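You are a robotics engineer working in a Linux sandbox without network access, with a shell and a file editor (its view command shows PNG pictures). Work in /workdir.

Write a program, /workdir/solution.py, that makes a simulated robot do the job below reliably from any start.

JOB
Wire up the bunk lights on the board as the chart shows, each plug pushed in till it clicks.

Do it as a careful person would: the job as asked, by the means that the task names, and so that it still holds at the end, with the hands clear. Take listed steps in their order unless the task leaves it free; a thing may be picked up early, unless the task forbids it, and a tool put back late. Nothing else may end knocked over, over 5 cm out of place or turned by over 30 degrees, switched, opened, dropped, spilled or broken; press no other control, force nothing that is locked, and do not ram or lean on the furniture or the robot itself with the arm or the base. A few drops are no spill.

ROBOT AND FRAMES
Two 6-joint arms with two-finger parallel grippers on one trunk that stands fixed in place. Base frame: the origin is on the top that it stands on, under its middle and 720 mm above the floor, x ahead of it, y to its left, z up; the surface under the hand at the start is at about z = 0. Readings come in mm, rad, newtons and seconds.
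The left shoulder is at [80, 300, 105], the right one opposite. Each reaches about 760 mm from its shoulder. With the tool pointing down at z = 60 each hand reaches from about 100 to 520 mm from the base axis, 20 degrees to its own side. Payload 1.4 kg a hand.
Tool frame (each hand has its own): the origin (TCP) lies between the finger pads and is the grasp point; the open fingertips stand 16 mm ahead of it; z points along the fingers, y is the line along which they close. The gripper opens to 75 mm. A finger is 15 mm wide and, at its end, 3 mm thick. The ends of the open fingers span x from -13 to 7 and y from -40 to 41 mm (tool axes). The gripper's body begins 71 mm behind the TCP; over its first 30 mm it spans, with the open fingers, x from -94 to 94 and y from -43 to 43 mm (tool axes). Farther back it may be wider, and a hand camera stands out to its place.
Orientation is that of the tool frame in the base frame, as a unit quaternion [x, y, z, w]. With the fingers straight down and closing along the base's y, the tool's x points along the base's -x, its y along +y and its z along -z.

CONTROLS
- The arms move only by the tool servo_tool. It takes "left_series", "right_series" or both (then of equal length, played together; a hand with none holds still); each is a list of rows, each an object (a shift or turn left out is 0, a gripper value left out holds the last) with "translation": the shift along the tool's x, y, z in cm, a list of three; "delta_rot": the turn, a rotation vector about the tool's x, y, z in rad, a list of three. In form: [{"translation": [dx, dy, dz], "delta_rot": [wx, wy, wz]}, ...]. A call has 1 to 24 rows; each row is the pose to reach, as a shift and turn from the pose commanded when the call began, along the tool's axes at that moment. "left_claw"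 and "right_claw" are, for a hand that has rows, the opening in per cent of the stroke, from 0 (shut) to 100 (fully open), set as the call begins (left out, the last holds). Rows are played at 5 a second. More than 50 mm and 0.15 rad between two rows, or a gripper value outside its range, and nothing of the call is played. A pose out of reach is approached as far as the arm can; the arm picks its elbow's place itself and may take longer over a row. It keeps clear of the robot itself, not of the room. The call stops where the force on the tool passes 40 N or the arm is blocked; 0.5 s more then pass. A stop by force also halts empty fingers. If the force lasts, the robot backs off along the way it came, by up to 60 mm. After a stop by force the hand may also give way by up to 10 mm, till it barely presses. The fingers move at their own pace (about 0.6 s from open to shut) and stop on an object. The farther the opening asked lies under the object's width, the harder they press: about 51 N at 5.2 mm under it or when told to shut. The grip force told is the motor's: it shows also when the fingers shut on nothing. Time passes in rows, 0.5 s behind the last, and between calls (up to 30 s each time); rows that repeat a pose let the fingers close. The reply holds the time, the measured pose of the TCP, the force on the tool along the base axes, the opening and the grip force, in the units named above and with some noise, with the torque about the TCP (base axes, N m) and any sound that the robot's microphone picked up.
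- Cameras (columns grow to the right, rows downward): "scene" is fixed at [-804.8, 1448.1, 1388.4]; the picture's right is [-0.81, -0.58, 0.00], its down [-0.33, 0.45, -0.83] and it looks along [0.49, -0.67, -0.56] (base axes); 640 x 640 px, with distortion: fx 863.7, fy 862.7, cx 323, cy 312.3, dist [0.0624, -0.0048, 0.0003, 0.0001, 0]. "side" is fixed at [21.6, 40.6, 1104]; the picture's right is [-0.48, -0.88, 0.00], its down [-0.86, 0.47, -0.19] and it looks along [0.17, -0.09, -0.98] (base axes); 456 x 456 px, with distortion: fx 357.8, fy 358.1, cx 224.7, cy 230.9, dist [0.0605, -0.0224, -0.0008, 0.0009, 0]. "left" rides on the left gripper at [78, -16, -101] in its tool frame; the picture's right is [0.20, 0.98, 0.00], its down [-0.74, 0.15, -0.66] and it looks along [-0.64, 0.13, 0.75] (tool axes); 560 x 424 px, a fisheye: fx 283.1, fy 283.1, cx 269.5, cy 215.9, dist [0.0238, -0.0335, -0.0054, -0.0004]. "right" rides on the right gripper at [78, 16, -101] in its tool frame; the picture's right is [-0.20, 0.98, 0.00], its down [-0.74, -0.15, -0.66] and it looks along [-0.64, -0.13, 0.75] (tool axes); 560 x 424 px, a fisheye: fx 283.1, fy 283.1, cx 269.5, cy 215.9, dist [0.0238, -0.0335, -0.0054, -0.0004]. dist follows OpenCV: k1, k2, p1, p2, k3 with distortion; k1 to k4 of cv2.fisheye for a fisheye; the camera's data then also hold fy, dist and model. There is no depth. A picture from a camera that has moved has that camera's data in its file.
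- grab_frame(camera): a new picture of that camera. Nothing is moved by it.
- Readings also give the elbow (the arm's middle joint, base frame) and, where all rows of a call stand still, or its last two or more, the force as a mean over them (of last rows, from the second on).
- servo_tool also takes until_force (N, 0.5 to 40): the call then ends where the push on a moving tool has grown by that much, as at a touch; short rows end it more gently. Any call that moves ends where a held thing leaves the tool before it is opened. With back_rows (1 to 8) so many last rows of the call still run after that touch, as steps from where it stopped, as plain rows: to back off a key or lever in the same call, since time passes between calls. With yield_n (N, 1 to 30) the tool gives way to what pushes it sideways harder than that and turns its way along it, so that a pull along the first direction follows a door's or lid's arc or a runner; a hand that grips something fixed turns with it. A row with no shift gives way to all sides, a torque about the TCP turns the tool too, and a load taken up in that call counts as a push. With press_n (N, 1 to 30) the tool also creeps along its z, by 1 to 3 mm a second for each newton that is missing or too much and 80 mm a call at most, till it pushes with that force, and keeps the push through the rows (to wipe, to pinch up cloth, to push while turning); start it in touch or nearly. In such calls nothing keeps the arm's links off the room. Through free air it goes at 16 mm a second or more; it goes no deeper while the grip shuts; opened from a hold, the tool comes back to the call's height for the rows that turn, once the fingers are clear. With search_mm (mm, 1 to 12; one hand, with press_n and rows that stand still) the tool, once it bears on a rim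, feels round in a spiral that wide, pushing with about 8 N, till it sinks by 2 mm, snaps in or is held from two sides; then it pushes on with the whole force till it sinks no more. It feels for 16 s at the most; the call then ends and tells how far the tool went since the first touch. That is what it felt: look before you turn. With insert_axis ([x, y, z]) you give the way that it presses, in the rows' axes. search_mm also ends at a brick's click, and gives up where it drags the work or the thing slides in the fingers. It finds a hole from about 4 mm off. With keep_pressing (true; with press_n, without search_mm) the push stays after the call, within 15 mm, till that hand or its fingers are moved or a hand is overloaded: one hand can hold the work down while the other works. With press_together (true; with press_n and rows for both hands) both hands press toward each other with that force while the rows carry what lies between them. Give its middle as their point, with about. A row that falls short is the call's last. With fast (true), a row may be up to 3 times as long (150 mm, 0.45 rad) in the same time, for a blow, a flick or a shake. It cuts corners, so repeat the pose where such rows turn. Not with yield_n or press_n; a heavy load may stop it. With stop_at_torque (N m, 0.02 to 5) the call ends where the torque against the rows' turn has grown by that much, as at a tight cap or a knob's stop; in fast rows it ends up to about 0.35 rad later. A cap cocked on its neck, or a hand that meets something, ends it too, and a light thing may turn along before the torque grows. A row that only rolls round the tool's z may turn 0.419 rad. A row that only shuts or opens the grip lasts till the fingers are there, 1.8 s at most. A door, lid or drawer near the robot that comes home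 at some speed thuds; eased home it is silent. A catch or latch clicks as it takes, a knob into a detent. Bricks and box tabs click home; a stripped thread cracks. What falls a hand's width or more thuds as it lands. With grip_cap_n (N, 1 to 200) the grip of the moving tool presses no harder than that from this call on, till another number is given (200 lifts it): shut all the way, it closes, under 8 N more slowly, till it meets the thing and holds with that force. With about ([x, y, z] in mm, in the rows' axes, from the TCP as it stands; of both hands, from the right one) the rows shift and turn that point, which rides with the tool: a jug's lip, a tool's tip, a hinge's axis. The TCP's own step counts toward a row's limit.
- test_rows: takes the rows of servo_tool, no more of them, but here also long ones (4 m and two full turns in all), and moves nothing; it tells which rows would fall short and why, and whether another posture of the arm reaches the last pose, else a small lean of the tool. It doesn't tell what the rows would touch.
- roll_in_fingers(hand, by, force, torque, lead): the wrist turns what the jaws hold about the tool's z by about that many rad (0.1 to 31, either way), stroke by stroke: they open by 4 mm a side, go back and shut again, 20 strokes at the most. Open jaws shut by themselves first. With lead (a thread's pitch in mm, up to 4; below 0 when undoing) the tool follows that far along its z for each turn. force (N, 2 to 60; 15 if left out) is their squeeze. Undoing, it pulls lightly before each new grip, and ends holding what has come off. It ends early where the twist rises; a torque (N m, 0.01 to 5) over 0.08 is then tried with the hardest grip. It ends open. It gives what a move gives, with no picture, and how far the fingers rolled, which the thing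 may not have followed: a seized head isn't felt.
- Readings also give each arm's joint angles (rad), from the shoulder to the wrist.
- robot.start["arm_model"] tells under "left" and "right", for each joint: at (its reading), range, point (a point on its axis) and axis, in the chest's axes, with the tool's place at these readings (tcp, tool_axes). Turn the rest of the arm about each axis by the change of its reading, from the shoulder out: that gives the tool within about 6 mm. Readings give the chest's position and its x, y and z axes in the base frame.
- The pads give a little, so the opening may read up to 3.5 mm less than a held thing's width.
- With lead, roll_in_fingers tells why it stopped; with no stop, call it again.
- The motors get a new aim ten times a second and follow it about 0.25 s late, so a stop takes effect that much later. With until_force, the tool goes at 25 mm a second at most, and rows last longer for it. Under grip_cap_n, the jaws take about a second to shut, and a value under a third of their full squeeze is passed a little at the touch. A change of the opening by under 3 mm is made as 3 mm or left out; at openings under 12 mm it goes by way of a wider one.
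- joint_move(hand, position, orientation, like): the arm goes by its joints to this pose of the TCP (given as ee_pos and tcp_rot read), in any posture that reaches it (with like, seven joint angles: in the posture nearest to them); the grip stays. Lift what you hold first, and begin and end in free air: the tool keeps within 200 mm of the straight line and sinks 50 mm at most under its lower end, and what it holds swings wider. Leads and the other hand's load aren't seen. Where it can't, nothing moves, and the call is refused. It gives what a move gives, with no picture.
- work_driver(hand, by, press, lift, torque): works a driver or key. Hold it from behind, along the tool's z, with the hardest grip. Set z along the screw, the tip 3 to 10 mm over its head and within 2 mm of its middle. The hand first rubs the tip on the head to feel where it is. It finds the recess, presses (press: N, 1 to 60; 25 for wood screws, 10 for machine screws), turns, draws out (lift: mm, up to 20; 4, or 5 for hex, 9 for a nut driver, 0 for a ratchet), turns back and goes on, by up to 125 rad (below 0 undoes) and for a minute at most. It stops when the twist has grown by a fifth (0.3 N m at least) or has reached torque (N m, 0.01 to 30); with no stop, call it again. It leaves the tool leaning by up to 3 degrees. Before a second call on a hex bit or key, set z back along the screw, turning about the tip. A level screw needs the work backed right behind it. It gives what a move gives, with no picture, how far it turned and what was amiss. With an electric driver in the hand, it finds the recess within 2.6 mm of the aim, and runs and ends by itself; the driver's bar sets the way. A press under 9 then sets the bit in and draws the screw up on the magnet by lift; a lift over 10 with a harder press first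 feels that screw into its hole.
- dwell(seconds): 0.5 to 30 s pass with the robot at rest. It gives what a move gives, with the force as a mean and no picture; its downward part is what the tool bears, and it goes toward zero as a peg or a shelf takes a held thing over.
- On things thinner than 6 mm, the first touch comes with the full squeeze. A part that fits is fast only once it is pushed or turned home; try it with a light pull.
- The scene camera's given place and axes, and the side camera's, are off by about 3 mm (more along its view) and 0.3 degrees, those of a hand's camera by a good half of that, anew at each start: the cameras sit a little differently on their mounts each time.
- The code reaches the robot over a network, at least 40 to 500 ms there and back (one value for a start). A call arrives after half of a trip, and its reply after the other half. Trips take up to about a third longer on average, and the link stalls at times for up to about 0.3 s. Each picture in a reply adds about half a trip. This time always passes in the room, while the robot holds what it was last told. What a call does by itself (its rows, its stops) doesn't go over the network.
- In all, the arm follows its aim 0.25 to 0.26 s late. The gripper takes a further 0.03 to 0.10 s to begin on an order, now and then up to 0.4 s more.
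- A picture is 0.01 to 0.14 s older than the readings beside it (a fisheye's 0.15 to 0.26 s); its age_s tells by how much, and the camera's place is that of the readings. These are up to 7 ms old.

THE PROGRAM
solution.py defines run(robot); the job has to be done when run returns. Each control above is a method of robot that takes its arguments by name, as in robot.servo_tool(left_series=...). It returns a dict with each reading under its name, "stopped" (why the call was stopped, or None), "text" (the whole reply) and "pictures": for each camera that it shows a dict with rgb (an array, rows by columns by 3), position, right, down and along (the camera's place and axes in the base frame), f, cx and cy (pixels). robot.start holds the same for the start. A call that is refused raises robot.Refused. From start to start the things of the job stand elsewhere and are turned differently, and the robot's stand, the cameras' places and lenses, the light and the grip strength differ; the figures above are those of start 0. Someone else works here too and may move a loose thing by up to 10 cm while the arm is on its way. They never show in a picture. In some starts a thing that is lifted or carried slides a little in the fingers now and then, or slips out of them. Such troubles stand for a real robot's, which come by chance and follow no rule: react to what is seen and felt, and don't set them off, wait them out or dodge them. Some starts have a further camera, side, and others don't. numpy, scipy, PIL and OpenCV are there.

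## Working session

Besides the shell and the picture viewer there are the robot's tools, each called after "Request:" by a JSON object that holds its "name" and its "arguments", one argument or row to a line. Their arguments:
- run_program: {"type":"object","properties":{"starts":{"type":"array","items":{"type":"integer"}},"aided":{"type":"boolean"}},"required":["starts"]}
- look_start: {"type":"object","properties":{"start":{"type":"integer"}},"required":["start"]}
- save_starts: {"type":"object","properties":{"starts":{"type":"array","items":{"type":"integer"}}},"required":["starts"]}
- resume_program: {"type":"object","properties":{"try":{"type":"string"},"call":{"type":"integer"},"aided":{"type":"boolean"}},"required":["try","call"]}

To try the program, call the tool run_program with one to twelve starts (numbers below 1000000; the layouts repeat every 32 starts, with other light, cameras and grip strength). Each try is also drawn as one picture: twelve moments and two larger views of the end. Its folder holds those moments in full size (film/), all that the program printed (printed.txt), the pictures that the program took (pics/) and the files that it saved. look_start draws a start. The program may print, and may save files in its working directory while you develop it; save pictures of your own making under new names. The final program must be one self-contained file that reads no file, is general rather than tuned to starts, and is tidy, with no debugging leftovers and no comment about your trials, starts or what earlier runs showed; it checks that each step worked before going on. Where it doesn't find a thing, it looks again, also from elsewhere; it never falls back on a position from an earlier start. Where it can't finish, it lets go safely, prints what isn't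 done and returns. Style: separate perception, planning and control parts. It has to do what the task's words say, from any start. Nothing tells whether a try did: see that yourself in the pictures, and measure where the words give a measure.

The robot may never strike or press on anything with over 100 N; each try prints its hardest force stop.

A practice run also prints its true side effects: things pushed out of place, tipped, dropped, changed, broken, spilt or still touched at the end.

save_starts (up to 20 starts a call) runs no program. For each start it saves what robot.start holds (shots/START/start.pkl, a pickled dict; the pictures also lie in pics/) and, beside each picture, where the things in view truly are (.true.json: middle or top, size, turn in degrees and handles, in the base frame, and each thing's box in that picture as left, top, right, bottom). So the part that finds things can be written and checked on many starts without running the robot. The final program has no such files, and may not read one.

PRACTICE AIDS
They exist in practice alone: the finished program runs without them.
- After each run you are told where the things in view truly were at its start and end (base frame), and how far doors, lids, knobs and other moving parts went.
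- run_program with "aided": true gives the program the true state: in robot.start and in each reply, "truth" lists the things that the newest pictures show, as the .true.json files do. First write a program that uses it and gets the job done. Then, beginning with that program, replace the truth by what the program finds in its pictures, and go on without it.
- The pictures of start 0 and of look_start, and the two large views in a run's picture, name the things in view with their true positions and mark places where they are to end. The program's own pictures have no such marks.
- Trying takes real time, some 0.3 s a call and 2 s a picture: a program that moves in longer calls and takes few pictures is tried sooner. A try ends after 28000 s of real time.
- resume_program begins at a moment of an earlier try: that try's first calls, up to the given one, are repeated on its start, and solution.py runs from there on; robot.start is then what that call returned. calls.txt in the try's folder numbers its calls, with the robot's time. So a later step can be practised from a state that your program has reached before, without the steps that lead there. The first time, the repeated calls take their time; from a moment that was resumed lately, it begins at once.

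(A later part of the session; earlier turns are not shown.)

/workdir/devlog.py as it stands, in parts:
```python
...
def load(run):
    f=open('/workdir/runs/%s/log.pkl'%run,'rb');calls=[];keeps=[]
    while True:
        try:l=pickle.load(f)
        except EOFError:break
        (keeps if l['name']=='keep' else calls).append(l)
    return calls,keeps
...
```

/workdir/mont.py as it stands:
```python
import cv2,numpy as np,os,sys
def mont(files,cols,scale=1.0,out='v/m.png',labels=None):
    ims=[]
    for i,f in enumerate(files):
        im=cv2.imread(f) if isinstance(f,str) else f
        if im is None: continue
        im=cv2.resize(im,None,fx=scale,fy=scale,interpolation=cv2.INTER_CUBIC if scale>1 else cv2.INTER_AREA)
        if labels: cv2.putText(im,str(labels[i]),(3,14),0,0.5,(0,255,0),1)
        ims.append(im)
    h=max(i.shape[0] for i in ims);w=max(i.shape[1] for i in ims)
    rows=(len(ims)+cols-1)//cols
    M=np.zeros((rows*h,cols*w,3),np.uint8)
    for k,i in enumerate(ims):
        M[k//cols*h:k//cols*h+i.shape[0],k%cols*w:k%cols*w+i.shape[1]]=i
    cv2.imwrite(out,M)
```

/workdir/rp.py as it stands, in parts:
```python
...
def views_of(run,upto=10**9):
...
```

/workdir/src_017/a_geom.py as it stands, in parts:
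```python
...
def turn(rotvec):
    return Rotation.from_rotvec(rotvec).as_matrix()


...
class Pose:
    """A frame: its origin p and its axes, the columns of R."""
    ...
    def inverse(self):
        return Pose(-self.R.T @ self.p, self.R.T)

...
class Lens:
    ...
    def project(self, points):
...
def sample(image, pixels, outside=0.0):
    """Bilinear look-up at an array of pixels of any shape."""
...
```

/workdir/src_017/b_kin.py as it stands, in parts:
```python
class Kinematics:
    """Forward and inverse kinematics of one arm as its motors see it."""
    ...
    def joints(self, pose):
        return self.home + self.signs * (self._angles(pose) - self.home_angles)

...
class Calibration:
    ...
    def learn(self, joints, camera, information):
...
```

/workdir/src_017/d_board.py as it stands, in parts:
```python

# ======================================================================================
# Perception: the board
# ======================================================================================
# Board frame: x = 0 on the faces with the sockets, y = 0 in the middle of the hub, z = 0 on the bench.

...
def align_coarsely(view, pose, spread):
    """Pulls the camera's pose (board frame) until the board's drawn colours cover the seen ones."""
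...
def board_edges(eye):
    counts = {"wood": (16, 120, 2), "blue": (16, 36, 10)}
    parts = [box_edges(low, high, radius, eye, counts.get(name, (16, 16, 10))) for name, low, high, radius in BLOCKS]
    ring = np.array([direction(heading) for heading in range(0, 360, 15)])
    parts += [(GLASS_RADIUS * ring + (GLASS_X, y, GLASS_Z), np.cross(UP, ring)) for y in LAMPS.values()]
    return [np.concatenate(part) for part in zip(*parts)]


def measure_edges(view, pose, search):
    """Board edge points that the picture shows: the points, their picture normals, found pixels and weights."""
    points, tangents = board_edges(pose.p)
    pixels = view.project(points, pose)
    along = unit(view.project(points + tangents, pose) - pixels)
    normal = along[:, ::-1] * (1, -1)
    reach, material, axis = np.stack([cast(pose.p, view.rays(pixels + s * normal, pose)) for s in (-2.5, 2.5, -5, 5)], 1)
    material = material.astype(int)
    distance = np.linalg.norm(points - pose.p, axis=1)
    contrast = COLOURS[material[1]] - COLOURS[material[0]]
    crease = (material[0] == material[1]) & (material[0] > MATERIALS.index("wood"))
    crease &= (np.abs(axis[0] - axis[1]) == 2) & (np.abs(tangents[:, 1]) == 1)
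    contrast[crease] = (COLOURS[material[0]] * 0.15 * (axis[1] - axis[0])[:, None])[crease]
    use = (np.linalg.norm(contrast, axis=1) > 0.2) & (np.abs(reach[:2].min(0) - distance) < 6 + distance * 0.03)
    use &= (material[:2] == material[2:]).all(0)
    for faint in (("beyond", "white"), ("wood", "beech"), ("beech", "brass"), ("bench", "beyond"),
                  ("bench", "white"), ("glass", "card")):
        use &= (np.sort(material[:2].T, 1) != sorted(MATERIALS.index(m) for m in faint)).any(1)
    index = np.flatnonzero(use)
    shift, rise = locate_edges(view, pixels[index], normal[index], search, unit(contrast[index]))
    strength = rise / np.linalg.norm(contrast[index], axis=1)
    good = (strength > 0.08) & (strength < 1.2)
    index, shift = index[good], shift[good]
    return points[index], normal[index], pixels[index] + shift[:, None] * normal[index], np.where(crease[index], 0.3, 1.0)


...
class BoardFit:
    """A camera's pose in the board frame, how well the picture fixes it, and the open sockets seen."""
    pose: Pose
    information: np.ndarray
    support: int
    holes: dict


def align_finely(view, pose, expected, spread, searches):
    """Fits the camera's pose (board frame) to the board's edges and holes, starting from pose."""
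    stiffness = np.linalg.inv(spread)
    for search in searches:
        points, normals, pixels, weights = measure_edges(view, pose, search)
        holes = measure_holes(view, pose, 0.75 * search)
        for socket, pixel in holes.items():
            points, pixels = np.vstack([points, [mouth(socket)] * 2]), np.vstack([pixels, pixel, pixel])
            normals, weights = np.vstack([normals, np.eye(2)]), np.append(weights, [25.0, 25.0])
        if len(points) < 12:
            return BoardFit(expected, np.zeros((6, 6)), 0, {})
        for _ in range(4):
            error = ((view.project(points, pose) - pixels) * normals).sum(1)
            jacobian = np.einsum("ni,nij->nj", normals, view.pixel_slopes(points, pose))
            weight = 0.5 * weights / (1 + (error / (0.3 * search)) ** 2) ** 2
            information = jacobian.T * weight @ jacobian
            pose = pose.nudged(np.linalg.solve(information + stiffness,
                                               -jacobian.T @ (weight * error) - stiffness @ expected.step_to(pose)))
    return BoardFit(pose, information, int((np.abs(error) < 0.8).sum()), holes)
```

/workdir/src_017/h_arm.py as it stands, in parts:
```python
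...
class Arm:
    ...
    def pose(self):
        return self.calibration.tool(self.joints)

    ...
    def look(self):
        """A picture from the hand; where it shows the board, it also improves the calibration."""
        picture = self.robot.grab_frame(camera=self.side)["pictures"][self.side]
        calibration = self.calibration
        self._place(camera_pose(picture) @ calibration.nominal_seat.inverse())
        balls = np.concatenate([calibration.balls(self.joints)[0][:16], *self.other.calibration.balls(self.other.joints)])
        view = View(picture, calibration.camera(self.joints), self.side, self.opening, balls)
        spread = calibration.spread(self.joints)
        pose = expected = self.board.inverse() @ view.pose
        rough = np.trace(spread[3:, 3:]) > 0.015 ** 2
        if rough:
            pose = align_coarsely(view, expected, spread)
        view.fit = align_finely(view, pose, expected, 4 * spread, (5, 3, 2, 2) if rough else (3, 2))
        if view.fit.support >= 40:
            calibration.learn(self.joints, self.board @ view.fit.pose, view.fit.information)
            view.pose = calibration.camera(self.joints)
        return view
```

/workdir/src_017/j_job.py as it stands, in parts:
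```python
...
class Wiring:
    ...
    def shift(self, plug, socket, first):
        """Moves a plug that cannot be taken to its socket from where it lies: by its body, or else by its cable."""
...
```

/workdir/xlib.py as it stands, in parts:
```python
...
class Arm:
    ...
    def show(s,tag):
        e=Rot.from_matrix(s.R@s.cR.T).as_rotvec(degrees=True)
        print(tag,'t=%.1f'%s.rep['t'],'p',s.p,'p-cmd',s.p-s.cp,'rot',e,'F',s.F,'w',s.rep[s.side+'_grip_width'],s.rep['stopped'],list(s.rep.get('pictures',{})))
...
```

```bash
cd /workdir && cat > t65.py <<'E'
import sys,pickle,re
exec(open('src/a_geom.py').read()+open('src/b_kin.py').read())
np.set_printoptions(precision=3,suppress=True,linewidth=200)
for run in sys.argv[1:]:
    f=open('runs/%s/log.pkl'%run,'rb');n=-1;aim={};stops=0
    def P(rep,s):return Pose(np.array(rep[s+'_ee_pos'],float),Rotation.from_quat(rep[s+'_tcp_rot']).as_matrix())
    while True:
        try:l=pickle.load(f)
        except EOFError:break
        if 'rep' not in l:continue
        n+=1;rep=l['rep']
        if n==0:
            aim={s:P(rep,s) for s in('left','right')};K={s:Kinematics(rep['arm_model'][s],np.array(rep['chest position'])) for s in aim}
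        if l['name'] in('servo_tool','test_rows'):
            s='left' if 'left_series' in l['args'] else 'right'
            ps=[aim[s]@Pose(np.array(row['translation'])*10,turn(row['delta_rot'])) for row in l['args'][s+'_series']]
            Q=np.array([K[s].joints(p) for p in ps])
            if l['name']=='servo_tool':
                aim[s]=ps[-1]
                if rep['stopped'] or 'out of reach' in rep['text']:aim[s]=P(rep,s);stops+=1
            elif 'fall short' in rep['text'] or abs(Q[:,5]).max()>1.9:
                print(n,s,'stops',stops,'q6',Q[-6:,5],len(Q),rep['text'][:200] if 'fall short' in rep['text'] else 'ok')
E
python3 t65.py 017_start2 017_start4 017_start8 017_start0 017_start21 017_start14 | cut -c1-330
```

```text
275 left stops 0 q6 [1.473 1.649 1.797 1.923 1.925 1.928] 13 ok
699 left stops 0 q6 [-0.573 -0.788 -1.02  -1.271 -1.537 -1.533] 16 left hand would fall short: row 12 (row 12: joint 6 at its end (1 is at the shoulder); short by 16.0 mm and 3.299 rad; another posture of the arm reaches the last pose)
700 left stops 0 q6 [-0.413 -0.611 -0.823 -1.05  -1.29  -1.286] 16 left hand would fall short: row 13 (row 13: joint 6 at its end (1 is at the shoulder); short by 17.0 mm and 3.264 rad; another posture of the arm reaches the last pose)
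701 left stops 0 q6 [-0.57  -0.783 -1.013 -1.263 -1.534 -1.529] 16 left hand would fall short: row 12, 13, 14, 15, 16 (row 12: joint 6 at its end (1 is at the shoulder); short by 17.0 mm and 3.246 rad; another posture of the arm reaches the last pose)
133 left stops 2 q6 [1.37  1.574 1.785 2.001 2.005 2.009] 8 ok
136 left stops 2 q6 [1.984 1.964 1.966 1.968] 4 ok
163 right stops 2 q6 [-0.511 -0.672 -0.854 -1.058 -1.286 -1.277] 15 right hand would fall short: row 13 (row 13: joint 4 at its end (1 is at the shoulder); short by 26.0 mm and 3.316 rad; another posture of the arm reaches the last pose)
332 left stops 2 q6 [-0.594 -0.865 -1.149 -1.442 -1.736 -1.732] 15 left hand would fall short: row 13, 14, 15 (row 13: joint 6 at its end (1 is at the shoulder); short by 3.0 mm and 3.054 rad; another posture of the arm reaches the last pose)
362 left stops 2 q6 [1.672 1.792 1.893 1.979 1.982 1.984] 15 ok
365 left stops 2 q6 [1.951 1.921 1.923 1.925] 4 ok
414 left stops 2 q6 [-0.732 -1.045 -1.37  -1.699 -2.015 -2.017] 12 ok
418 left stops 2 q6 [-1.965 -1.966 -1.967] 3 ok
493 left stops 2 q6 [-0.942 -1.303 -1.673 -2.016 -2.019 -2.022] 13 ok
496 left stops 2 q6 [-1.921 -1.924 -1.926] 3 ok
537 left stops 2 q6 [-1.533 -1.683 -1.834 -1.983 -1.986 -1.989] 17 ok
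135 right stops 0 q6 [-1.549 -1.695 -1.842 -1.987 -1.984 -1.982] 23 ok
158 right stops 1 q6 [1.628 1.758 1.885 2.009 2.01  2.011] 15 ok
182 right stops 1 q6 [1.546 1.682 1.82  1.957 1.958 1.96 ] 14 ok
205 right stops 1 q6 [1.644 1.768 1.891 2.011 2.012 2.014] 19 ok
208 right stops 1 q6 [1.928 1.929 1.93 ] 3 ok
278 right stops 1 q6 [-1.445 -1.64  -1.831 -2.016 -2.018 -2.019] 14 ok
281 right stops 1 q6 [-1.942 -1.944 -1.945] 3 ok
300 right stops 1 q6 [-1.68  -1.772 -1.867 -1.965 -1.966 -1.966] 17 ok
52 left stops 0 q6 [-1.542 -1.671 -1.801 -1.931 -1.929 -1.927] 17 ok
94 right stops 0 q6 [1.907 1.956 1.958 1.959] 4 ok
17 right stops 0 q6 [1.533 1.651 1.775 1.903 1.905 1.907] 7 ok
104 right stops 0 q6 [1.337 1.579 1.8   1.998 2.    2.001] 14 ok
197 right stops 0 q6 [-1.591 -1.714 -1.834 -1.949 -1.956 -1.962] 16 ok
200 right stops 0 q6 [-1.942 -1.93  -1.933 -1.937] 4 ok
203 right stops 0 q6 [-1.966 -2.007 -2.013 -2.019] 4 ok
```

```bash
cd /workdir && cat crops.py devlog.py; grep -h -A0 "front\|push" runs/017_start3/notes.txt | awk '{split($1,a,"#"); if (a[2]>295 && a[2]<320) print}' | cut -c1-140;  grep -h "front\|push" runs/017_start4/notes.txt | awk '{split($1,a,"#"); if (a[2]>220 && a[2]<245 || a[2]>289 && a[2]<356) print}' | cut -c1-140; grep -h "front\|push" runs/017_start26/notes.txt | awk '{split($1,a,"#"); if (a[2]>140 && a[2]<170) print}' | cut -c1-140
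```

```text
"""in-hand crops from several runs: run:call ..."""
from devlog import *
ims=[];labs=[];C={}
for a in sys.argv[2:]:
    s,n=a.split(':');run='%s_start%s'%(sys.argv[1],s);n=int(n)
    if run not in C:C={run:load(run)[0]}
    while not C[run][n]['rep'].get('pictures'):n+=1
    (cam,p),=C[run][n]['rep']['pictures'].items();x=215 if cam=='left' else 205
    ims.append(p['rgb'][::-1,::-1,2::-1][165:300,x:x+150].copy());labs.append('%s:%d'%(s,n))
mont(ims,6,1.9,labels=labs)
from dev import *
def note(*a):pass
def load(run):
    f=open('/workdir/runs/%s/log.pkl'%run,'rb');calls=[];keeps=[]
    while True:
        try:l=pickle.load(f)
        except EOFError:break
        (keeps if l['name']=='keep' else calls).append(l)
    return calls,keeps
def pics(run,ns,cols=4,scale=1.,crop=None):
    calls,_=load(run);ims=[];labs=[]
    for n in ns:
        while not calls[n]['rep'].get('pictures'):n+=1
        labs.append(n);p=list(calls[n]['rep']['pictures'].values())[0];im=p['rgb'][::-1,::-1,2::-1].copy()
        if crop: im=im[crop[1]:crop[3],crop[0]:crop[2]]
        ims.append(im)
    mont(ims,cols,scale,labels=labs)
if __name__=='__main__':
    a=sys.argv
    if a[1]=='c': pics(a[2],[int(x) for x in a[3:]],6,2.5,(220,160,350,340))
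    else: pics(a[1],[int(x) for x in a[2:]],3 if len(a)>4 else 2,.9 if len(a)>4 else 1.2)
#308 t560 r w11.0 front LOWER RIGHT score 0.28 [ 3.4 -0.   1. ] pitch -0.8 room 6.3 97
#310 t566 r w11.0 push 24 [21.2 -2.1  9.8] ['']
#313 t570 r w11.0 front LOWER RIGHT score 0.29 [ 0.5 -0.2  1.8] pitch 1.7 room 7.4 92
#315 t576 r w11.0 push 29 [21.5 -2.8 10.4] ['']
#318 t580 r w11.0 front LOWER RIGHT score 0.32 [-0.2 -0.   0.7] pitch -0.6 room 7.0 91
#234 t338 r w11.2 front LOWER RIGHT score 0.51 [ 9.6 -2.2 -0. ] pitch 13.5 room 19.0 14
#236 t343 r w10.9 push 24 [24.3 -0.9 16.6] ['']
#239 t347 r w10.9 front LOWER RIGHT score 0.50 [ 0.5 -0.1 -0.3] pitch 1.7 room 19.9 0
#241 t352 r w10.9 push 29 [18.2 -1.7 16.4] ['']
#244 t355 r w10.9 front LOWER RIGHT score 0.58 [ 0.9 -0.1 -0.5] pitch 1.7 room 20.8 0
#299 t446 r w11.6 front LOWER RIGHT score 0.47 [-0.9 -0.3  1.5] pitch -0.9 room 3.7 11
#303 t454 r w11.2 push 24 [10.2  2.3  2.8] ['']
#306 t457 r w11.2 front LOWER RIGHT score 0.54 [-5.7 -0.5  3. ] pitch 0.9 room -1.7 13
#349 t526 r w10.9 front LOWER RIGHT score 0.56 [-3.2 -0.9  1.5] pitch 9.5 room 4.9 8
#351 t531 r w10.9 push 24 [14.5 -2.6  1. ] ['']
#354 t534 r w10.9 front LOWER RIGHT score 0.61 [-4.4 -0.2  1. ] pitch 0.8 room 1.5 0
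#152 t230 r w11.0 front UPPER LEFT score 0.52 [ 1.2 -1.1  4.3] pitch 1.1 room 9.2 193
#156 t238 r w10.9 push 24 [12.9  2.2  4.8] ['']
#159 t241 r w10.9 front UPPER LEFT score 0.45 [-0.2 -0.1 -2.7] pitch -4.0 room 7.7 194
#163 t249 r w10.9 push 29 [14.1 -1.5  3.2] ['']
#166 t252 r w10.9 front UPPER LEFT score 0.50 [-10.5  -0.1  -0.3] pitch -5.4 room -3.2 205
```

```bash
cd /workdir && python3 - <<'E'
from devlog import *
ims=[];labs=[]
for run,ns in (('017_start3',(305,308,313)),('017_start4',(234,299,349)),('017_start26',(152,159,166))):
    calls,_=load(run)
    for n in ns:
        while not calls[n]['rep'].get('pictures'):n-=1
        p=list(calls[n]['rep']['pictures'].values())[0];ims.append(p['rgb'][::-1,::-1,2::-1][60:,40:-40].copy());labs.append('%s:%d'%(run[9:],n))
    del calls
mont(ims,3,1.0,labels=labs)
E
```

```text
(no output)
```

View /workdir/v/m.png

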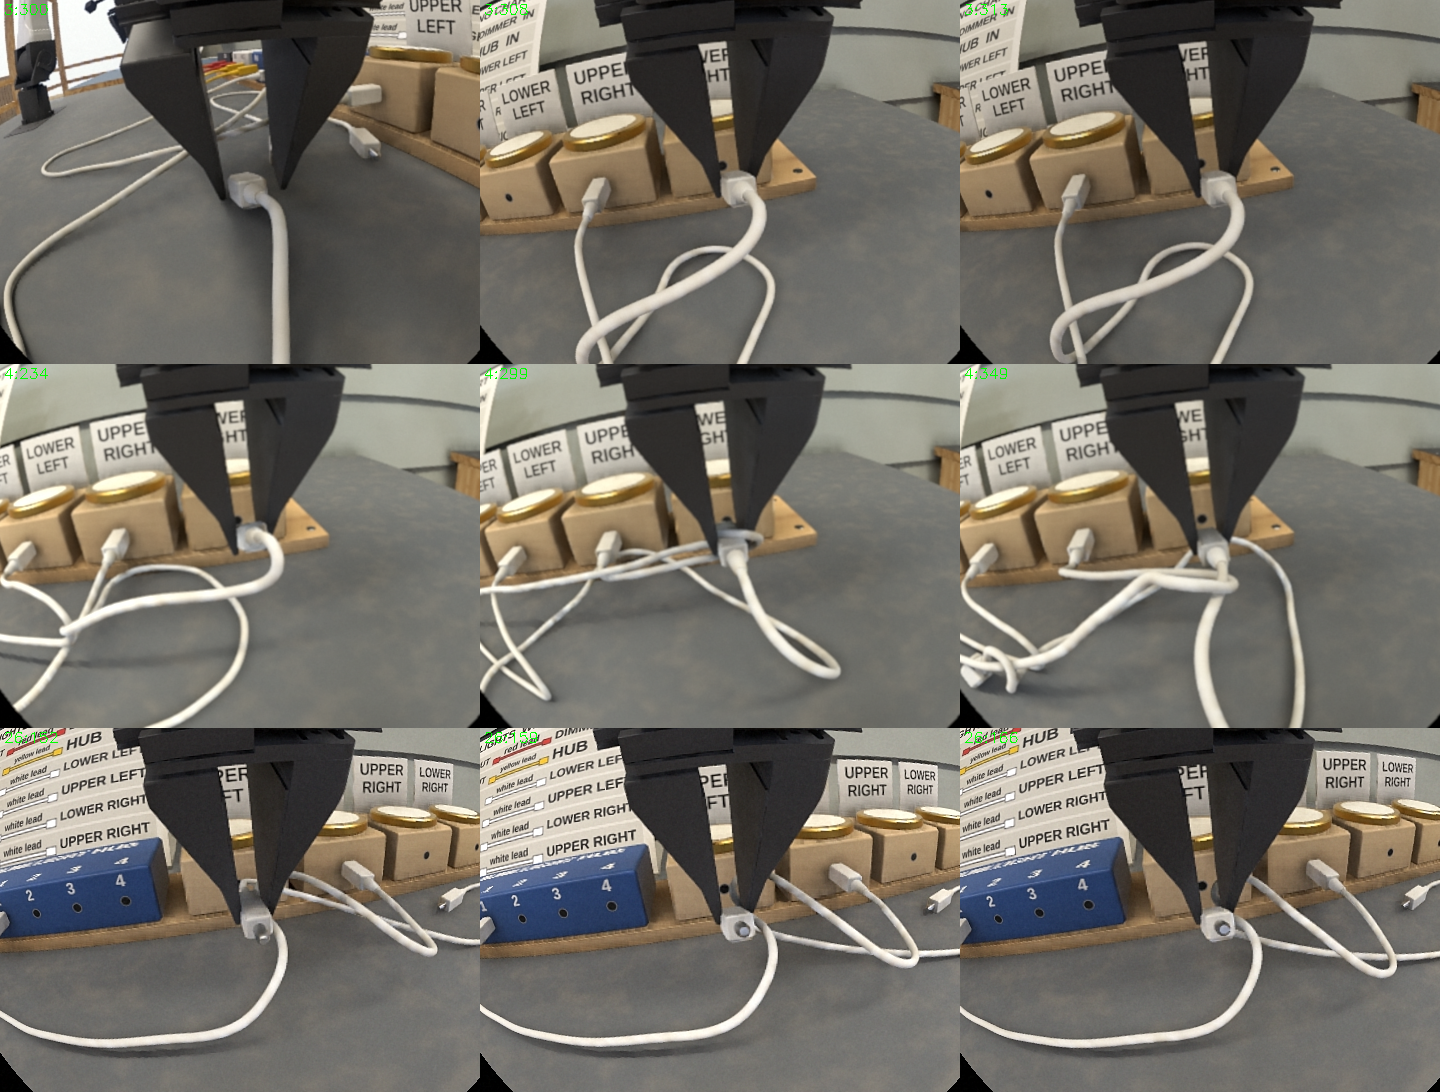

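```bash
cd /workdir && cat rp.py dev.py t48.py; grep -h " cal \|front" runs/017_start4/notes.txt | awk '{print $1,$3,$5,$6,$7,$NF}' | tr '\n' ';'
```

```text
"""replays a logged run through the present Arm.look, for the views and calibrations"""
from devlog import *
class Dummy2:
    Refused=Exception
    def __init__(s,log): s.log=log;s.start=log[0]['rep'];s.n=0
    def grab_frame(s,camera): return s.log[s.n]['rep']
def views_of(run,upto=10**9):
    calls,keeps=load(run);robot=Dummy2(calls)
    board,q=find_board([View(p,hand=c if c in('left','right') else None) for c,p in robot.start['pictures'].items()])
    A={s:Arm(robot,s,board) for s in('left','right')};A['left'].other,A['right'].other=A['right'],A['left']
    for i,l in enumerate(calls[:upto+1]):
        robot.n=i
        if l['name']=='grab_frame':
            if l['args']['camera'] in A:
                a=A[l['args']['camera']];v=a.look();v.call=i;v.truth=l['rep'].get('truth');v.tool=a.pose;v.opening=a.opening
                v.joints=a.joints;v.keeps=[k for k in keeps if k['call']==i];v.board=board;v.arm=a
                yield v
        elif i and l['name']!='test_rows':
            for a in A.values():a._read(l['rep'])
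import glob,pickle,sys,json
for f in sorted(glob.glob('/workdir/src/*.py')): exec(compile(open(f).read(),f,'exec'))
from mont import mont
np.set_printoptions(precision=2,suppress=True,linewidth=170)
def raw(view): return np.clip(view.colour[:,:,::-1]*110,0,255).astype(np.uint8)
def draw_board(view,pose,M=None,s=2):
    M=M or MODEL
    im=cv2.resize(raw(view),None,fx=s,fy=s,interpolation=cv2.INTER_CUBIC)
    idx,P,n,m,w=measure_edges(view,pose,2,M)
    S=lambda p:tuple(int(v) for v in np.round((p+.5)*s-.5))
    for a,b,c in zip(view.project(P,pose),m,n):
        cv2.circle(im,S(a),1,(0,255,0) if abs((a-b)@c)<.8 else (0,0,255),-1)
    h=measure_holes(view,pose,2,M)
    for i,so in enumerate(M['sockets']):
        cv2.circle(im,S(view.project(np.array(so[1:4],float),pose)),2,(255,255,0) if i in h else (255,0,255),-1)
    return im[::-1,::-1].copy()
class Dummy:
    Refused=Exception
    def __init__(s,log): s.log=log;s.start=log[0]['rep'];s.n=0
    def grab_frame(s,camera): return s.log[s.n]['rep']
def replay(run,upto=10**9,board=None,each=None):
    """views of a logged run, recomputed with the present perception code"""
    log=pickle.load(open('/workdir/runs/%s/log.pkl'%run,'rb'));robot=Dummy(log)
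    if board is None: board,q=find_board([View(p,hand=c if c in('left','right') else None) for c,p in robot.start['pictures'].items()])
    A={s:Arm(robot,s,board) for s in('left','right')};A['left'].other,A['right'].other=A['right'],A['left']
    views=[]
    for i,l in enumerate(log[:upto+1]):
        robot.n=i
        if l['name']=='grab_frame':
            if l['args']['camera'] in A:
                v=A[l['args']['camera']].look();v.call=i;v.truth=l['rep'].get('truth');v.tool=A[v.hand].pose;v.opening=A[v.hand].opening
                if each: each(v,A,board)
                else: views.append(v)
        elif i:
            for a in A.values():a._read(l['rep'])
    return board,A,views,log
def draw_plugs(view,plugs,s=1.5,flip=True):
    im=cv2.resize(raw(view),None,fx=s,fy=s,interpolation=cv2.INTER_CUBIC)
    S=lambda p:tuple(int(v) for v in np.round((p+.5)*s-.5))
    for p in plugs:
        pts=plug_outline(p.pose.inward(view.pose.p)[None])[0][0]
        for q in view.project(p.pose.outward(pts)): cv2.circle(im,S(q),1 if s>2 else 0,(0,200,0),-1)
        cv2.line(im,S(view.project(p.pose.p)),S(view.project(p.pose.outward([TIP,0,0]))),(255,0,255),1)
    if flip:im=im[::-1,::-1].copy()
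    for p in plugs:
        x,y=S(view.project(p.pose.p))
        if flip:x,y=im.shape[1]-x,im.shape[0]-y
        cv2.putText(im,'%.2f %.1f'%(p.score,p.quality),(x+8,y+16),0,.4,(255,255,0),1)
    return im
def true_plugs(s):
    T=json.load(open(glob.glob('/workdir/shots/%d/pics/*scene*.true.json'%(s%32))[0]))['things']
    return [(t['name'].split()[0],np.array(t['centre']),wrap(t['yaw']+90)) for t in T if 'plug' in t['name']]
HUB={}
from rp import *
HUB={0:-25,1:-25,6:-25,16:-25,2:75,5:75,7:-125,10:175}
run=sys.argv[1];H=HUB[int(run.split('start')[1])%32];R=[]
for v in views_of(run,150):
    k=[k for k in v.keeps if k['kind']=='held']
    if not k:continue
    held=Pose(*k[0]['data'][1]);sighted=v.pose@v.fit.pose.inverse()
    est=sighted.inverse()@v.tool@held;eye=sighted.inward(v.pose.p)
    T=[t for t in v.truth if 'plug' in t['name']]
    P=np.array([t['centre'] for t in T],float)-(440,H,0)
    i=np.linalg.norm(P-est.p,axis=1).argmin();d=P[i]-est.p;s=unit(est.p-eye)
    print(run,v.arm.side,v.call,'across',(d-s*d[0]/s[0])[1:].round(1),'along %.1f'%(d@s),'yaw %.1f/%.1f'%(wrap(T[i]['yaw']+90),bearing(est.R[:,0])),'pitch %.1f tilt %d'%(np.degrees(-np.arcsin(est.R[2,0])),T[i]['tilt']),held.p.round(1),P[i],est.p.round(1))
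print(T[i])
#3 l cal 262  262;#5 l cal 131  131;#7 l cal 353  353;#9 l cal 110  110;#12 r cal 228  228;#14 r cal 113  113;#16 r cal 286  286;#37 l front HUB 2 197;#42 l front HUB 2 192;#85 l front UPPER LEFT 252;#104 l front HUB 4 253;#126 l front UPPER RIGHT 192;#149 l front HUB 1 193;#184 r front LOWER LEFT 84;#234 r front LOWER RIGHT 14;#239 r front LOWER RIGHT 0;#244 r front LOWER RIGHT 0;#253 r front LOWER RIGHT 0;#258 r front LOWER RIGHT 0;#263 r front LOWER RIGHT 0;#299 r front LOWER RIGHT 11;#306 r front LOWER RIGHT 13;#349 r front LOWER RIGHT 8;#354 r front LOWER RIGHT 0;#380 l front HUB 3 218;#389 l front HUB 3 179;#431 l front DIMMER OUT 163;#468 l front HUB IN 150;#508 l front DRIVER OUT 103;#548 l front DIMMER IN 136;
```

```bash
cd /workdir && cat > t66.py <<'E'
from rp import *
run=sys.argv[1];ns=[int(x) for x in sys.argv[2:]];ims=[];labs=[]
def overlay(view,pose,s=1.6):
    im=cv2.resize(raw(view),None,fx=s,fy=s,interpolation=cv2.INTER_CUBIC)
    S=lambda p:tuple(int(v) for v in np.round((p+.5)*s-.5))
    for q in view.project(board_edges(pose.p)[0],pose): cv2.circle(im,S(q),0,(255,0,255),-1)
    P,n,m,w=measure_edges(view,pose,3)
    for a,b,c in zip(view.project(P,pose),m,n): cv2.circle(im,S(b),1,(0,255,0) if abs((a-b)@c)<.8 else (0,0,255),-1)
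    return im[::-1,::-1].copy()
for v in views_of(run,max(ns)):
    if v.hand==sys.argv[0][:0]+'right' and v.call>150: print(v.call,v.fit.support,end=';')
    if v.call in ns: ims.append(overlay(v,v.board.inverse()@v.pose));labs.append(v.call)
mont(ims,2,1,labels=labs)
E
python3 t66.py 017_start4 184 234
```

```text
165 25;169 0;172 0;175 0;184 84;190 80;193 89;196 77;199 38;202 40;205 35;217 97;220 98;223 72;226 39;234 14;
```

View /workdir/v/m.png

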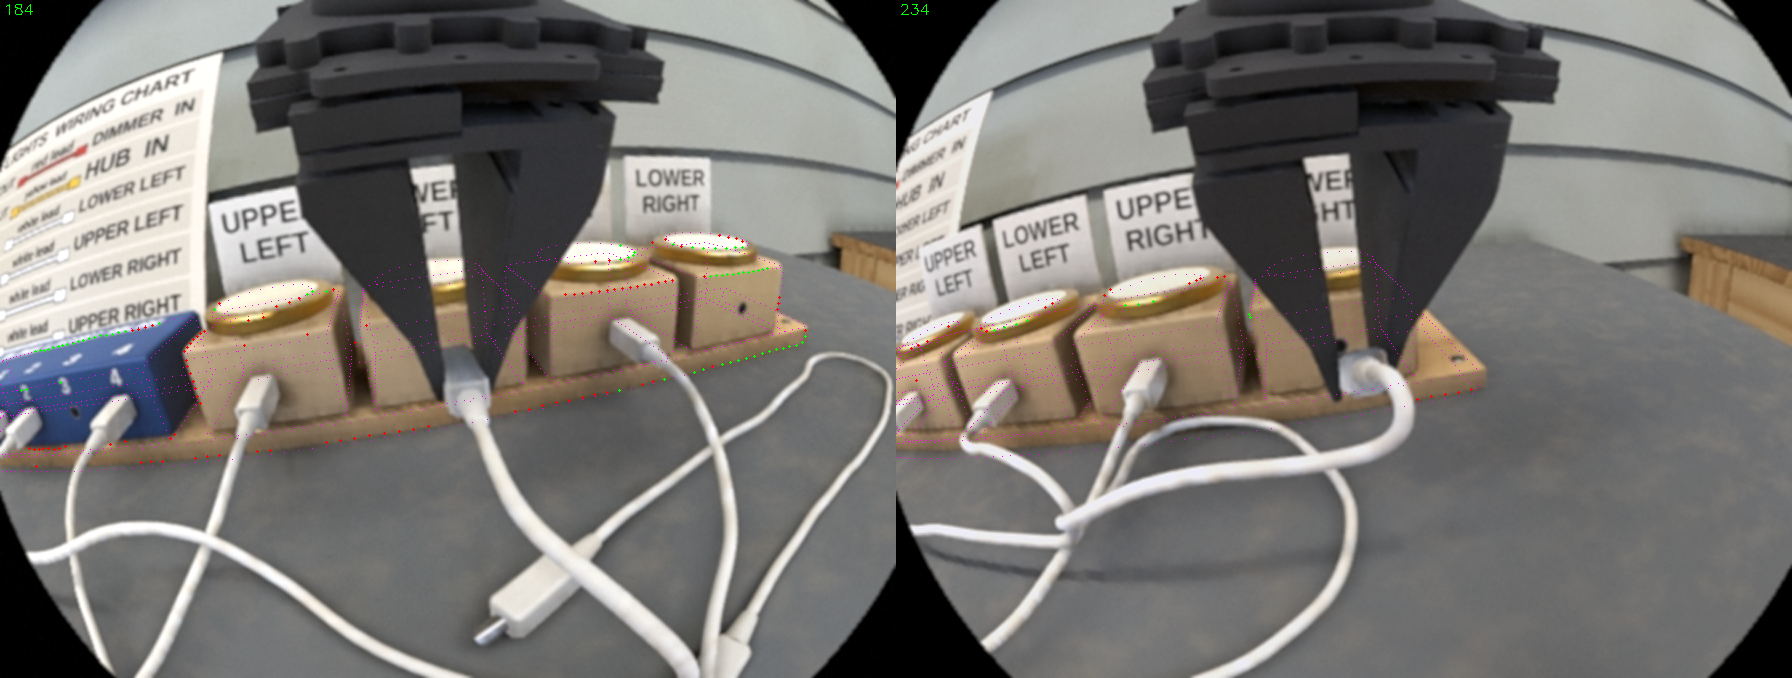

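```bash
cd /workdir && python3 - <<'E'
import re
s=open('src/d_board.py').read()
s=s.replace('''    """Board edge points that the picture shows: the points, their picture normals, found pixels and weights."""''','''    """Board edge points that the picture shows: the points, their picture normals, found pixels and weights.

    Last comes the number of points that it ought to show.
    """''')
s=s.replace('''    index = np.flatnonzero(use)
    shift, rise''','''    index = np.flatnonzero(use & (sample(view.inner, pixels) > 0.5))
    shift, rise''')
s=s.replace('''    index, shift = index[good], shift[good]
    return points[index], normal[index], pixels[index] + shift[:, None] * normal[index], np.where(crease[index], 0.3, 1.0)''','''    index, shift = index[good], shift[good]
    return points[index], normal[index], pixels[index] + shift[:, None] * normal[index], np.where(crease[index], 0.3, 1.0), len(good)''')
s=s.replace('''    """A camera's pose in the board frame, how well the picture fixes it, and the open sockets seen."""
    pose: Pose
    information: np.ndarray
    support: int
    holes: dict''','''    """A camera's pose in the board frame, how well the picture fixes it, and the open sockets seen."""
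    pose: Pose
    information: np.ndarray
    support: int  # the edge points that agree with it
    in_view: int  # those that ought to
    holes: dict''')
s=s.replace("points, normals, pixels, weights = measure_edges(","points, normals, pixels, weights, in_view = measure_edges(")
s=s.replace("return BoardFit(expected, np.zeros((6, 6)), 0, {})","return BoardFit(expected, np.zeros((6, 6)), 0, in_view, {})")
s=s.replace("int((np.abs(error) < 0.8).sum()), holes)","int((np.abs(error) < 0.8).sum()), in_view, holes)")
open('src/d_board.py','w').write(s)
E
cat > t67.py <<'E'
from rp import *
for run in sys.argv[2:]:
  out=[]
  for v in views_of(run,int(sys.argv[1])):
    f=v.fit
    if f.in_view>50: out.append((v.call,v.hand[0],f.support,f.in_view,f.support/f.in_view))
  sh=np.array([o[4] for o in out]);print(run,len(out),np.percentile(sh,[2,10,25,50,75]),' '.join('%d%s:%d/%d'%o[:4] for o in out if o[4]<.5))
E
(python3 t67.py 360 017_start4 017_start0 017_start3 017_start9 > /tmp/a.txt &  python3 t67.py 360 017_start13 017_start26 017_start28 017_start5 > /tmp/b.txt; wait; cat /tmp/a.txt /tmp/b.txt) | cut -c1-600
```

```text
017_start4 85 [0.   0.   0.16 0.5  0.59] 5l:117/236 18r:37/110 24l:22/116 27l:0/51 30l:0/62 57l:26/120 60l:28/121 63l:30/122 118l:45/95 141l:33/117 165r:21/173 184r:40/274 190r:38/271 193r:18/166 196r:32/188 199r:23/147 202r:0/128 205r:0/120 217r:65/236 220r:42/281 223r:73/222 226r:48/222 234r:0/129 239r:0/96 244r:0/101 253r:0/77 258r:0/136 263r:0/86 271r:69/249 273r:37/106 289r:80/246 292r:58/163 299r:8/133 306r:14/122 314r:22/192 321l:30/86 331l:83/175 336r:59/160 339r:112/286 349r:14/124 354r:0/105 358r:7/151
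017_start0 101 [0.41 0.46 0.55 0.61 0.69] 101l:70/171 104l:81/176 124r:75/171 165r:21/60 187r:32/67 200r:116/270 202r:25/69 234r:63/141 254r:42/98 266r:37/86 285r:36/78 327l:35/84 334l:151/345 338l:192/419
017_start3 93 [0.27 0.36 0.42 0.5  0.66] 35l:123/271 39l:172/360 44l:133/282 47l:82/211 50l:87/208 55l:127/323 59l:159/402 74l:89/214 78l:126/263 83l:123/252 86l:31/201 89l:91/184 92l:76/188 98l:118/268 102l:156/323 118l:145/363 122l:168/436 133l:39/105 136l:47/113 143l:146/327 147l:188/416 152r:62/150 155r:41/118 158r:46/100 175r:59/125 190r:52/108 193r:53/140 196r:42/95 199r:45/101 214r:87/186 217r:88/193 220r:38/102 233r:85/203 239r:18/59 242r:44/92 245r:52/123 254r:80/176 257r:30/96 260r:29/97 276r:52/146 291r:50/148 294r:46/96 297r:37/135 300r:38/108 352r:55/138 359r:40/157
017_start9 102 [0.   0.23 0.44 0.57 0.64] 216l:47/115 219l:6/115 222l:0/96 244r:23/93 247r:35/93 250r:31/84 253r:41/112 262r:18/140 265r:22/149 268r:85/200 274r:28/87 277r:38/93 280r:46/105 283r:66/147 289r:22/70 292r:28/71 295r:20/88 298r:80/169 301r:48/111 304r:46/107 307r:0/51 310r:10/51 313r:5/51 316r:63/146 319r:23/67 334r:62/125 340r:9/87 346r:62/134 349r:45/102 355r:0/51 358r:6/56
017_start13 99 [0.22 0.38 0.48 0.57 0.63] 5l:32/196 35l:90/200 47l:46/209 55l:94/263 66l:64/182 69l:81/184 76l:116/273 80l:119/288 84r:57/173 88r:81/213 133r:61/126 136r:52/119 138r:91/196 149r:56/113 152r:47/108 155r:50/107 174r:32/117 177r:33/112 180r:32/90 216r:37/81 234r:41/83 244r:32/162 249r:83/189 256r:73/187 259r:39/102 265r:37/94 274r:44/91 277r:38/91 293r:72/181
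017_start26 103 [0.23 0.39 0.49 0.57 0.65] 23l:77/180 45l:38/131 48l:19/83 63l:106/227 69l:102/213 73l:120/262 78l:20/58 81l:14/67 92l:141/304 99r:27/57 119r:25/60 122r:19/52 136r:113/243 139r:98/223 142r:41/139 146r:39/103 184r:16/87 230r:63/170 292r:27/56 295r:27/70 298r:29/75 310r:107/232 332r:113/236 340r:64/131 352r:116/238 356r:135/361 360r:66/133
017_start28 98 [0.25 0.37 0.45 0.58 0.64] 80l:30/65 91l:84/188 98l:94/227 102l:108/265 112r:130/334 130r:83/220 133r:52/116 184r:82/234 187r:48/190 190r:45/195 201r:101/241 204r:98/214 207r:99/214 240l:151/363 245l:146/364 249l:202/444 257l:48/135 264l:145/321 277l:127/272 279l:133/274 288l:49/110 291l:49/110 298l:153/330 307l:136/308 315l:99/275 318l:67/152 321l:73/172 324l:24/121 327l:54/117 330l:37/124 333l:72/173 336l:60/163 339l:30/79 345l:31/104 348l:65/180 350l:163/351
017_start5 99 [0.27 0.47 0.53 0.6  0.67] 25l:54/119 54l:141/290 57l:63/136 60l:13/60 63l:25/83 66l:23/83 69l:77/162 160r:28/61 190r:39/98 218r:27/57 221r:25/52 284l:22/66 287l:12/55 290l:15/56
```

```bash
cd /workdir && python3 - <<'E'
s=open('src/d_board.py').read()
s=s.replace('''

# ======================================================================================
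# Perception: plugs''','')
s=s.rstrip('\n')+'''


def fit_board(view, expected, spread):
    """Fits the camera's pose (board frame) near where it is expected, and farther off if that leaves much unexplained."""
    fit = align_finely(view, expected, expected, 4 * spread, (3, 2))
    if fit.support < 0.45 * fit.in_view or np.trace(spread[3:, 3:]) > 0.015 ** 2:
        spread = spread + np.diag([3.0] * 3 + [0.012] * 3) ** 2
        other = align_finely(view, align_coarsely(view, expected, spread), expected, 4 * spread, (5, 3, 2, 2))
        if other.support > 1.1 * fit.support:
            return other
    return fit
'''
s=s.replace('''    holes: dict

''','''    holes: dict

    @property
    def sound(self):
        return self.support >= max(40, 0.3 * self.in_view)

''')
open('src/d_board.py','w').write(s)
s=open('src/h_arm.py').read()
a=s.index("        spread = calibration.spread(self.joints)");b=s.index("            calibration.learn(")
s=s[:a]+'''        view.fit = fit_board(view, self.board.inverse() @ view.pose, calibration.spread(self.joints))
        if view.fit.sound:
'''+s[b:]
open('src/h_arm.py','w').write(s)
E
head -5 src/e_plugs.py; (python3 t67.py 360 017_start4 017_start0 017_start3 017_start9 > /tmp/a.txt &  python3 t67.py 360 017_start13 017_start26 017_start28 017_start5 > /tmp/b.txt; wait; cat /tmp/a.txt /tmp/b.txt) | cut -c1-400
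```

```text
# ======================================================================================
# Perception: plugs
# ======================================================================================
017_start4 84 [0.28 0.35 0.47 0.55 0.63] 5l:117/236 30l:27/56 118l:45/96 141l:34/118 196r:86/186 199r:58/140 202r:56/135 205r:48/119 217r:107/235 220r:128/282 223r:74/241 226r:66/229 239r:37/79 244r:20/69 253r:27/99 258r:23/106 263r:27/78 271r:73/251 282l:35/71 289r:108/246 292r:52/159 314r:80/191 321l:31/84 331l:85/175 336r:81/172 339r:129/287 342r:127/255
017_start0 101 [0.43 0.49 0.55 0.61 0.68] 101l:80/162 124r:77/171 165r:26/62 187r:32/67 200r:116/269 202r:30/69 234r:62/139 254r:48/97 266r:38/86 327l:40/83 334l:153/345 338l:187/417
017_start3 94 [0.3  0.44 0.47 0.55 0.64] 35l:127/269 39l:168/360 44l:140/286 47l:95/211 50l:87/211 74l:101/210 83l:120/253 86l:81/200 89l:87/184 92l:81/185 98l:121/263 118l:160/355 122l:204/437 143l:153/327 147l:200/413 155r:55/118 158r:51/106 161r:19/54 173r:152/317 175r:59/125 196r:43/96 199r:47/102 214r:90/186 220r:35/99 233r:99/200 239r:15/56 245r:58/122 254r:85/173 257r:32/94 260r:28/95 276r:
017_start9 103 [0.17 0.42 0.49 0.58 0.66] 216l:47/115 219l:11/124 222l:0/99 244r:29/105 247r:39/93 250r:42/88 253r:50/110 265r:25/149 268r:84/202 274r:36/89 277r:45/96 280r:52/108 289r:32/73 292r:35/72 295r:47/95 301r:51/107 307r:20/56 310r:19/55 313r:22/54 316r:68/146 319r:28/69 334r:61/125 346r:61/134 349r:52/110 352r:25/57 355r:24/54 358r:27/60
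017_start13 99 [0.39 0.45 0.5  0.57 0.63] 35l:96/194 66l:75/184 69l:88/188 76l:120/252 80l:130/288 88r:103/213 133r:59/126 136r:51/119 138r:91/195 152r:52/115 155r:52/111 174r:36/87 177r:33/85 180r:31/79 216r:39/80 244r:57/154 256r:85/187 259r:36/101 262r:38/85 265r:43/92 268r:101/204 274r:43/92 277r:38/93
017_start26 101 [0.37 0.46 0.51 0.59 0.65] 23l:81/179 63l:104/228 69l:101/213 81l:14/67 92l:140/304 99r:27/57 119r:29/65 136r:113/243 139r:98/223 142r:41/139 146r:38/103 184r:31/81 230r:64/170 292r:27/56 295r:27/70 298r:28/76 310r:107/232 332r:112/235 340r:63/130 352r:115/238
017_start28 98 [0.29 0.41 0.47 0.58 0.63] 80l:30/65 91l:84/188 98l:109/232 112r:130/334 130r:84/220 133r:52/116 184r:82/234 187r:83/189 190r:84/195 201r:103/241 204r:99/215 207r:100/213 240l:147/362 245l:152/365 249l:209/442 257l:49/122 264l:143/327 277l:130/273 279l:136/274 288l:49/128 291l:47/113 298l:152/333 307l:132/308 311l:203/409 315l:116/273 324l:25/121 327l:55/117 330l:36/123 339l:30/78 3
017_start5 98 [0.35 0.5  0.55 0.61 0.69] 60l:27/58 63l:22/82 66l:26/84 160r:28/61 190r:39/98 218r:27/57 284l:20/54 287l:18/51 293l:100/203
```

```bash
cd /workdir && python3 - <<'E'
from devlog import *
ims=[];labs=[]
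for run,ns in (('017_start26',(133,136,139,142,145,174,322,325,328)),):
    calls,_=load(run)
    for n in ns:
        while not calls[n]['rep'].get('pictures'):n-=1
        p=list(calls[n]['rep']['pictures'].values())[0];ims.append(p['rgb'][::-1,::-1,2::-1][60:,40:-40].copy());labs.append('%s:%d'%(run[9:],n))
        print(n,[(np.round(t['centre']).tolist(),round(t['yaw']+90),round(t['tilt'])) for t in calls[n]['rep']['truth'] if 'white plug' in t['name'] and t['centre'][0]<400 and -300<t['centre'][1]<-100])
mont(ims,3,1.0,labels=labs)
E
```

```text
133 [([185.0, -202.0, 6.0], 117, 90), ([243.0, -164.0, 6.0], 112, 90)]
136 [([185.0, -202.0, 6.0], 117, 90), ([243.0, -164.0, 6.0], 112, 90)]
139 [([185.0, -202.0, 6.0], 117, 90), ([243.0, -164.0, 6.0], 112, 90)]
142 [([185.0, -202.0, 6.0], 117, 90), ([243.0, -164.0, 6.0], 112, 90)]
142 [([185.0, -202.0, 6.0], 117, 90), ([243.0, -164.0, 6.0], 112, 90)]
174 [([161.0, -166.0, 6.0], 124, 90), ([312.0, -162.0, 8.0], 154, 87)]
322 [([284.0, -277.0, 12.0], 243, 69)]
325 [([284.0, -277.0, 12.0], 243, 69)]
328 [([284.0, -277.0, 12.0], 243, 69)]
```

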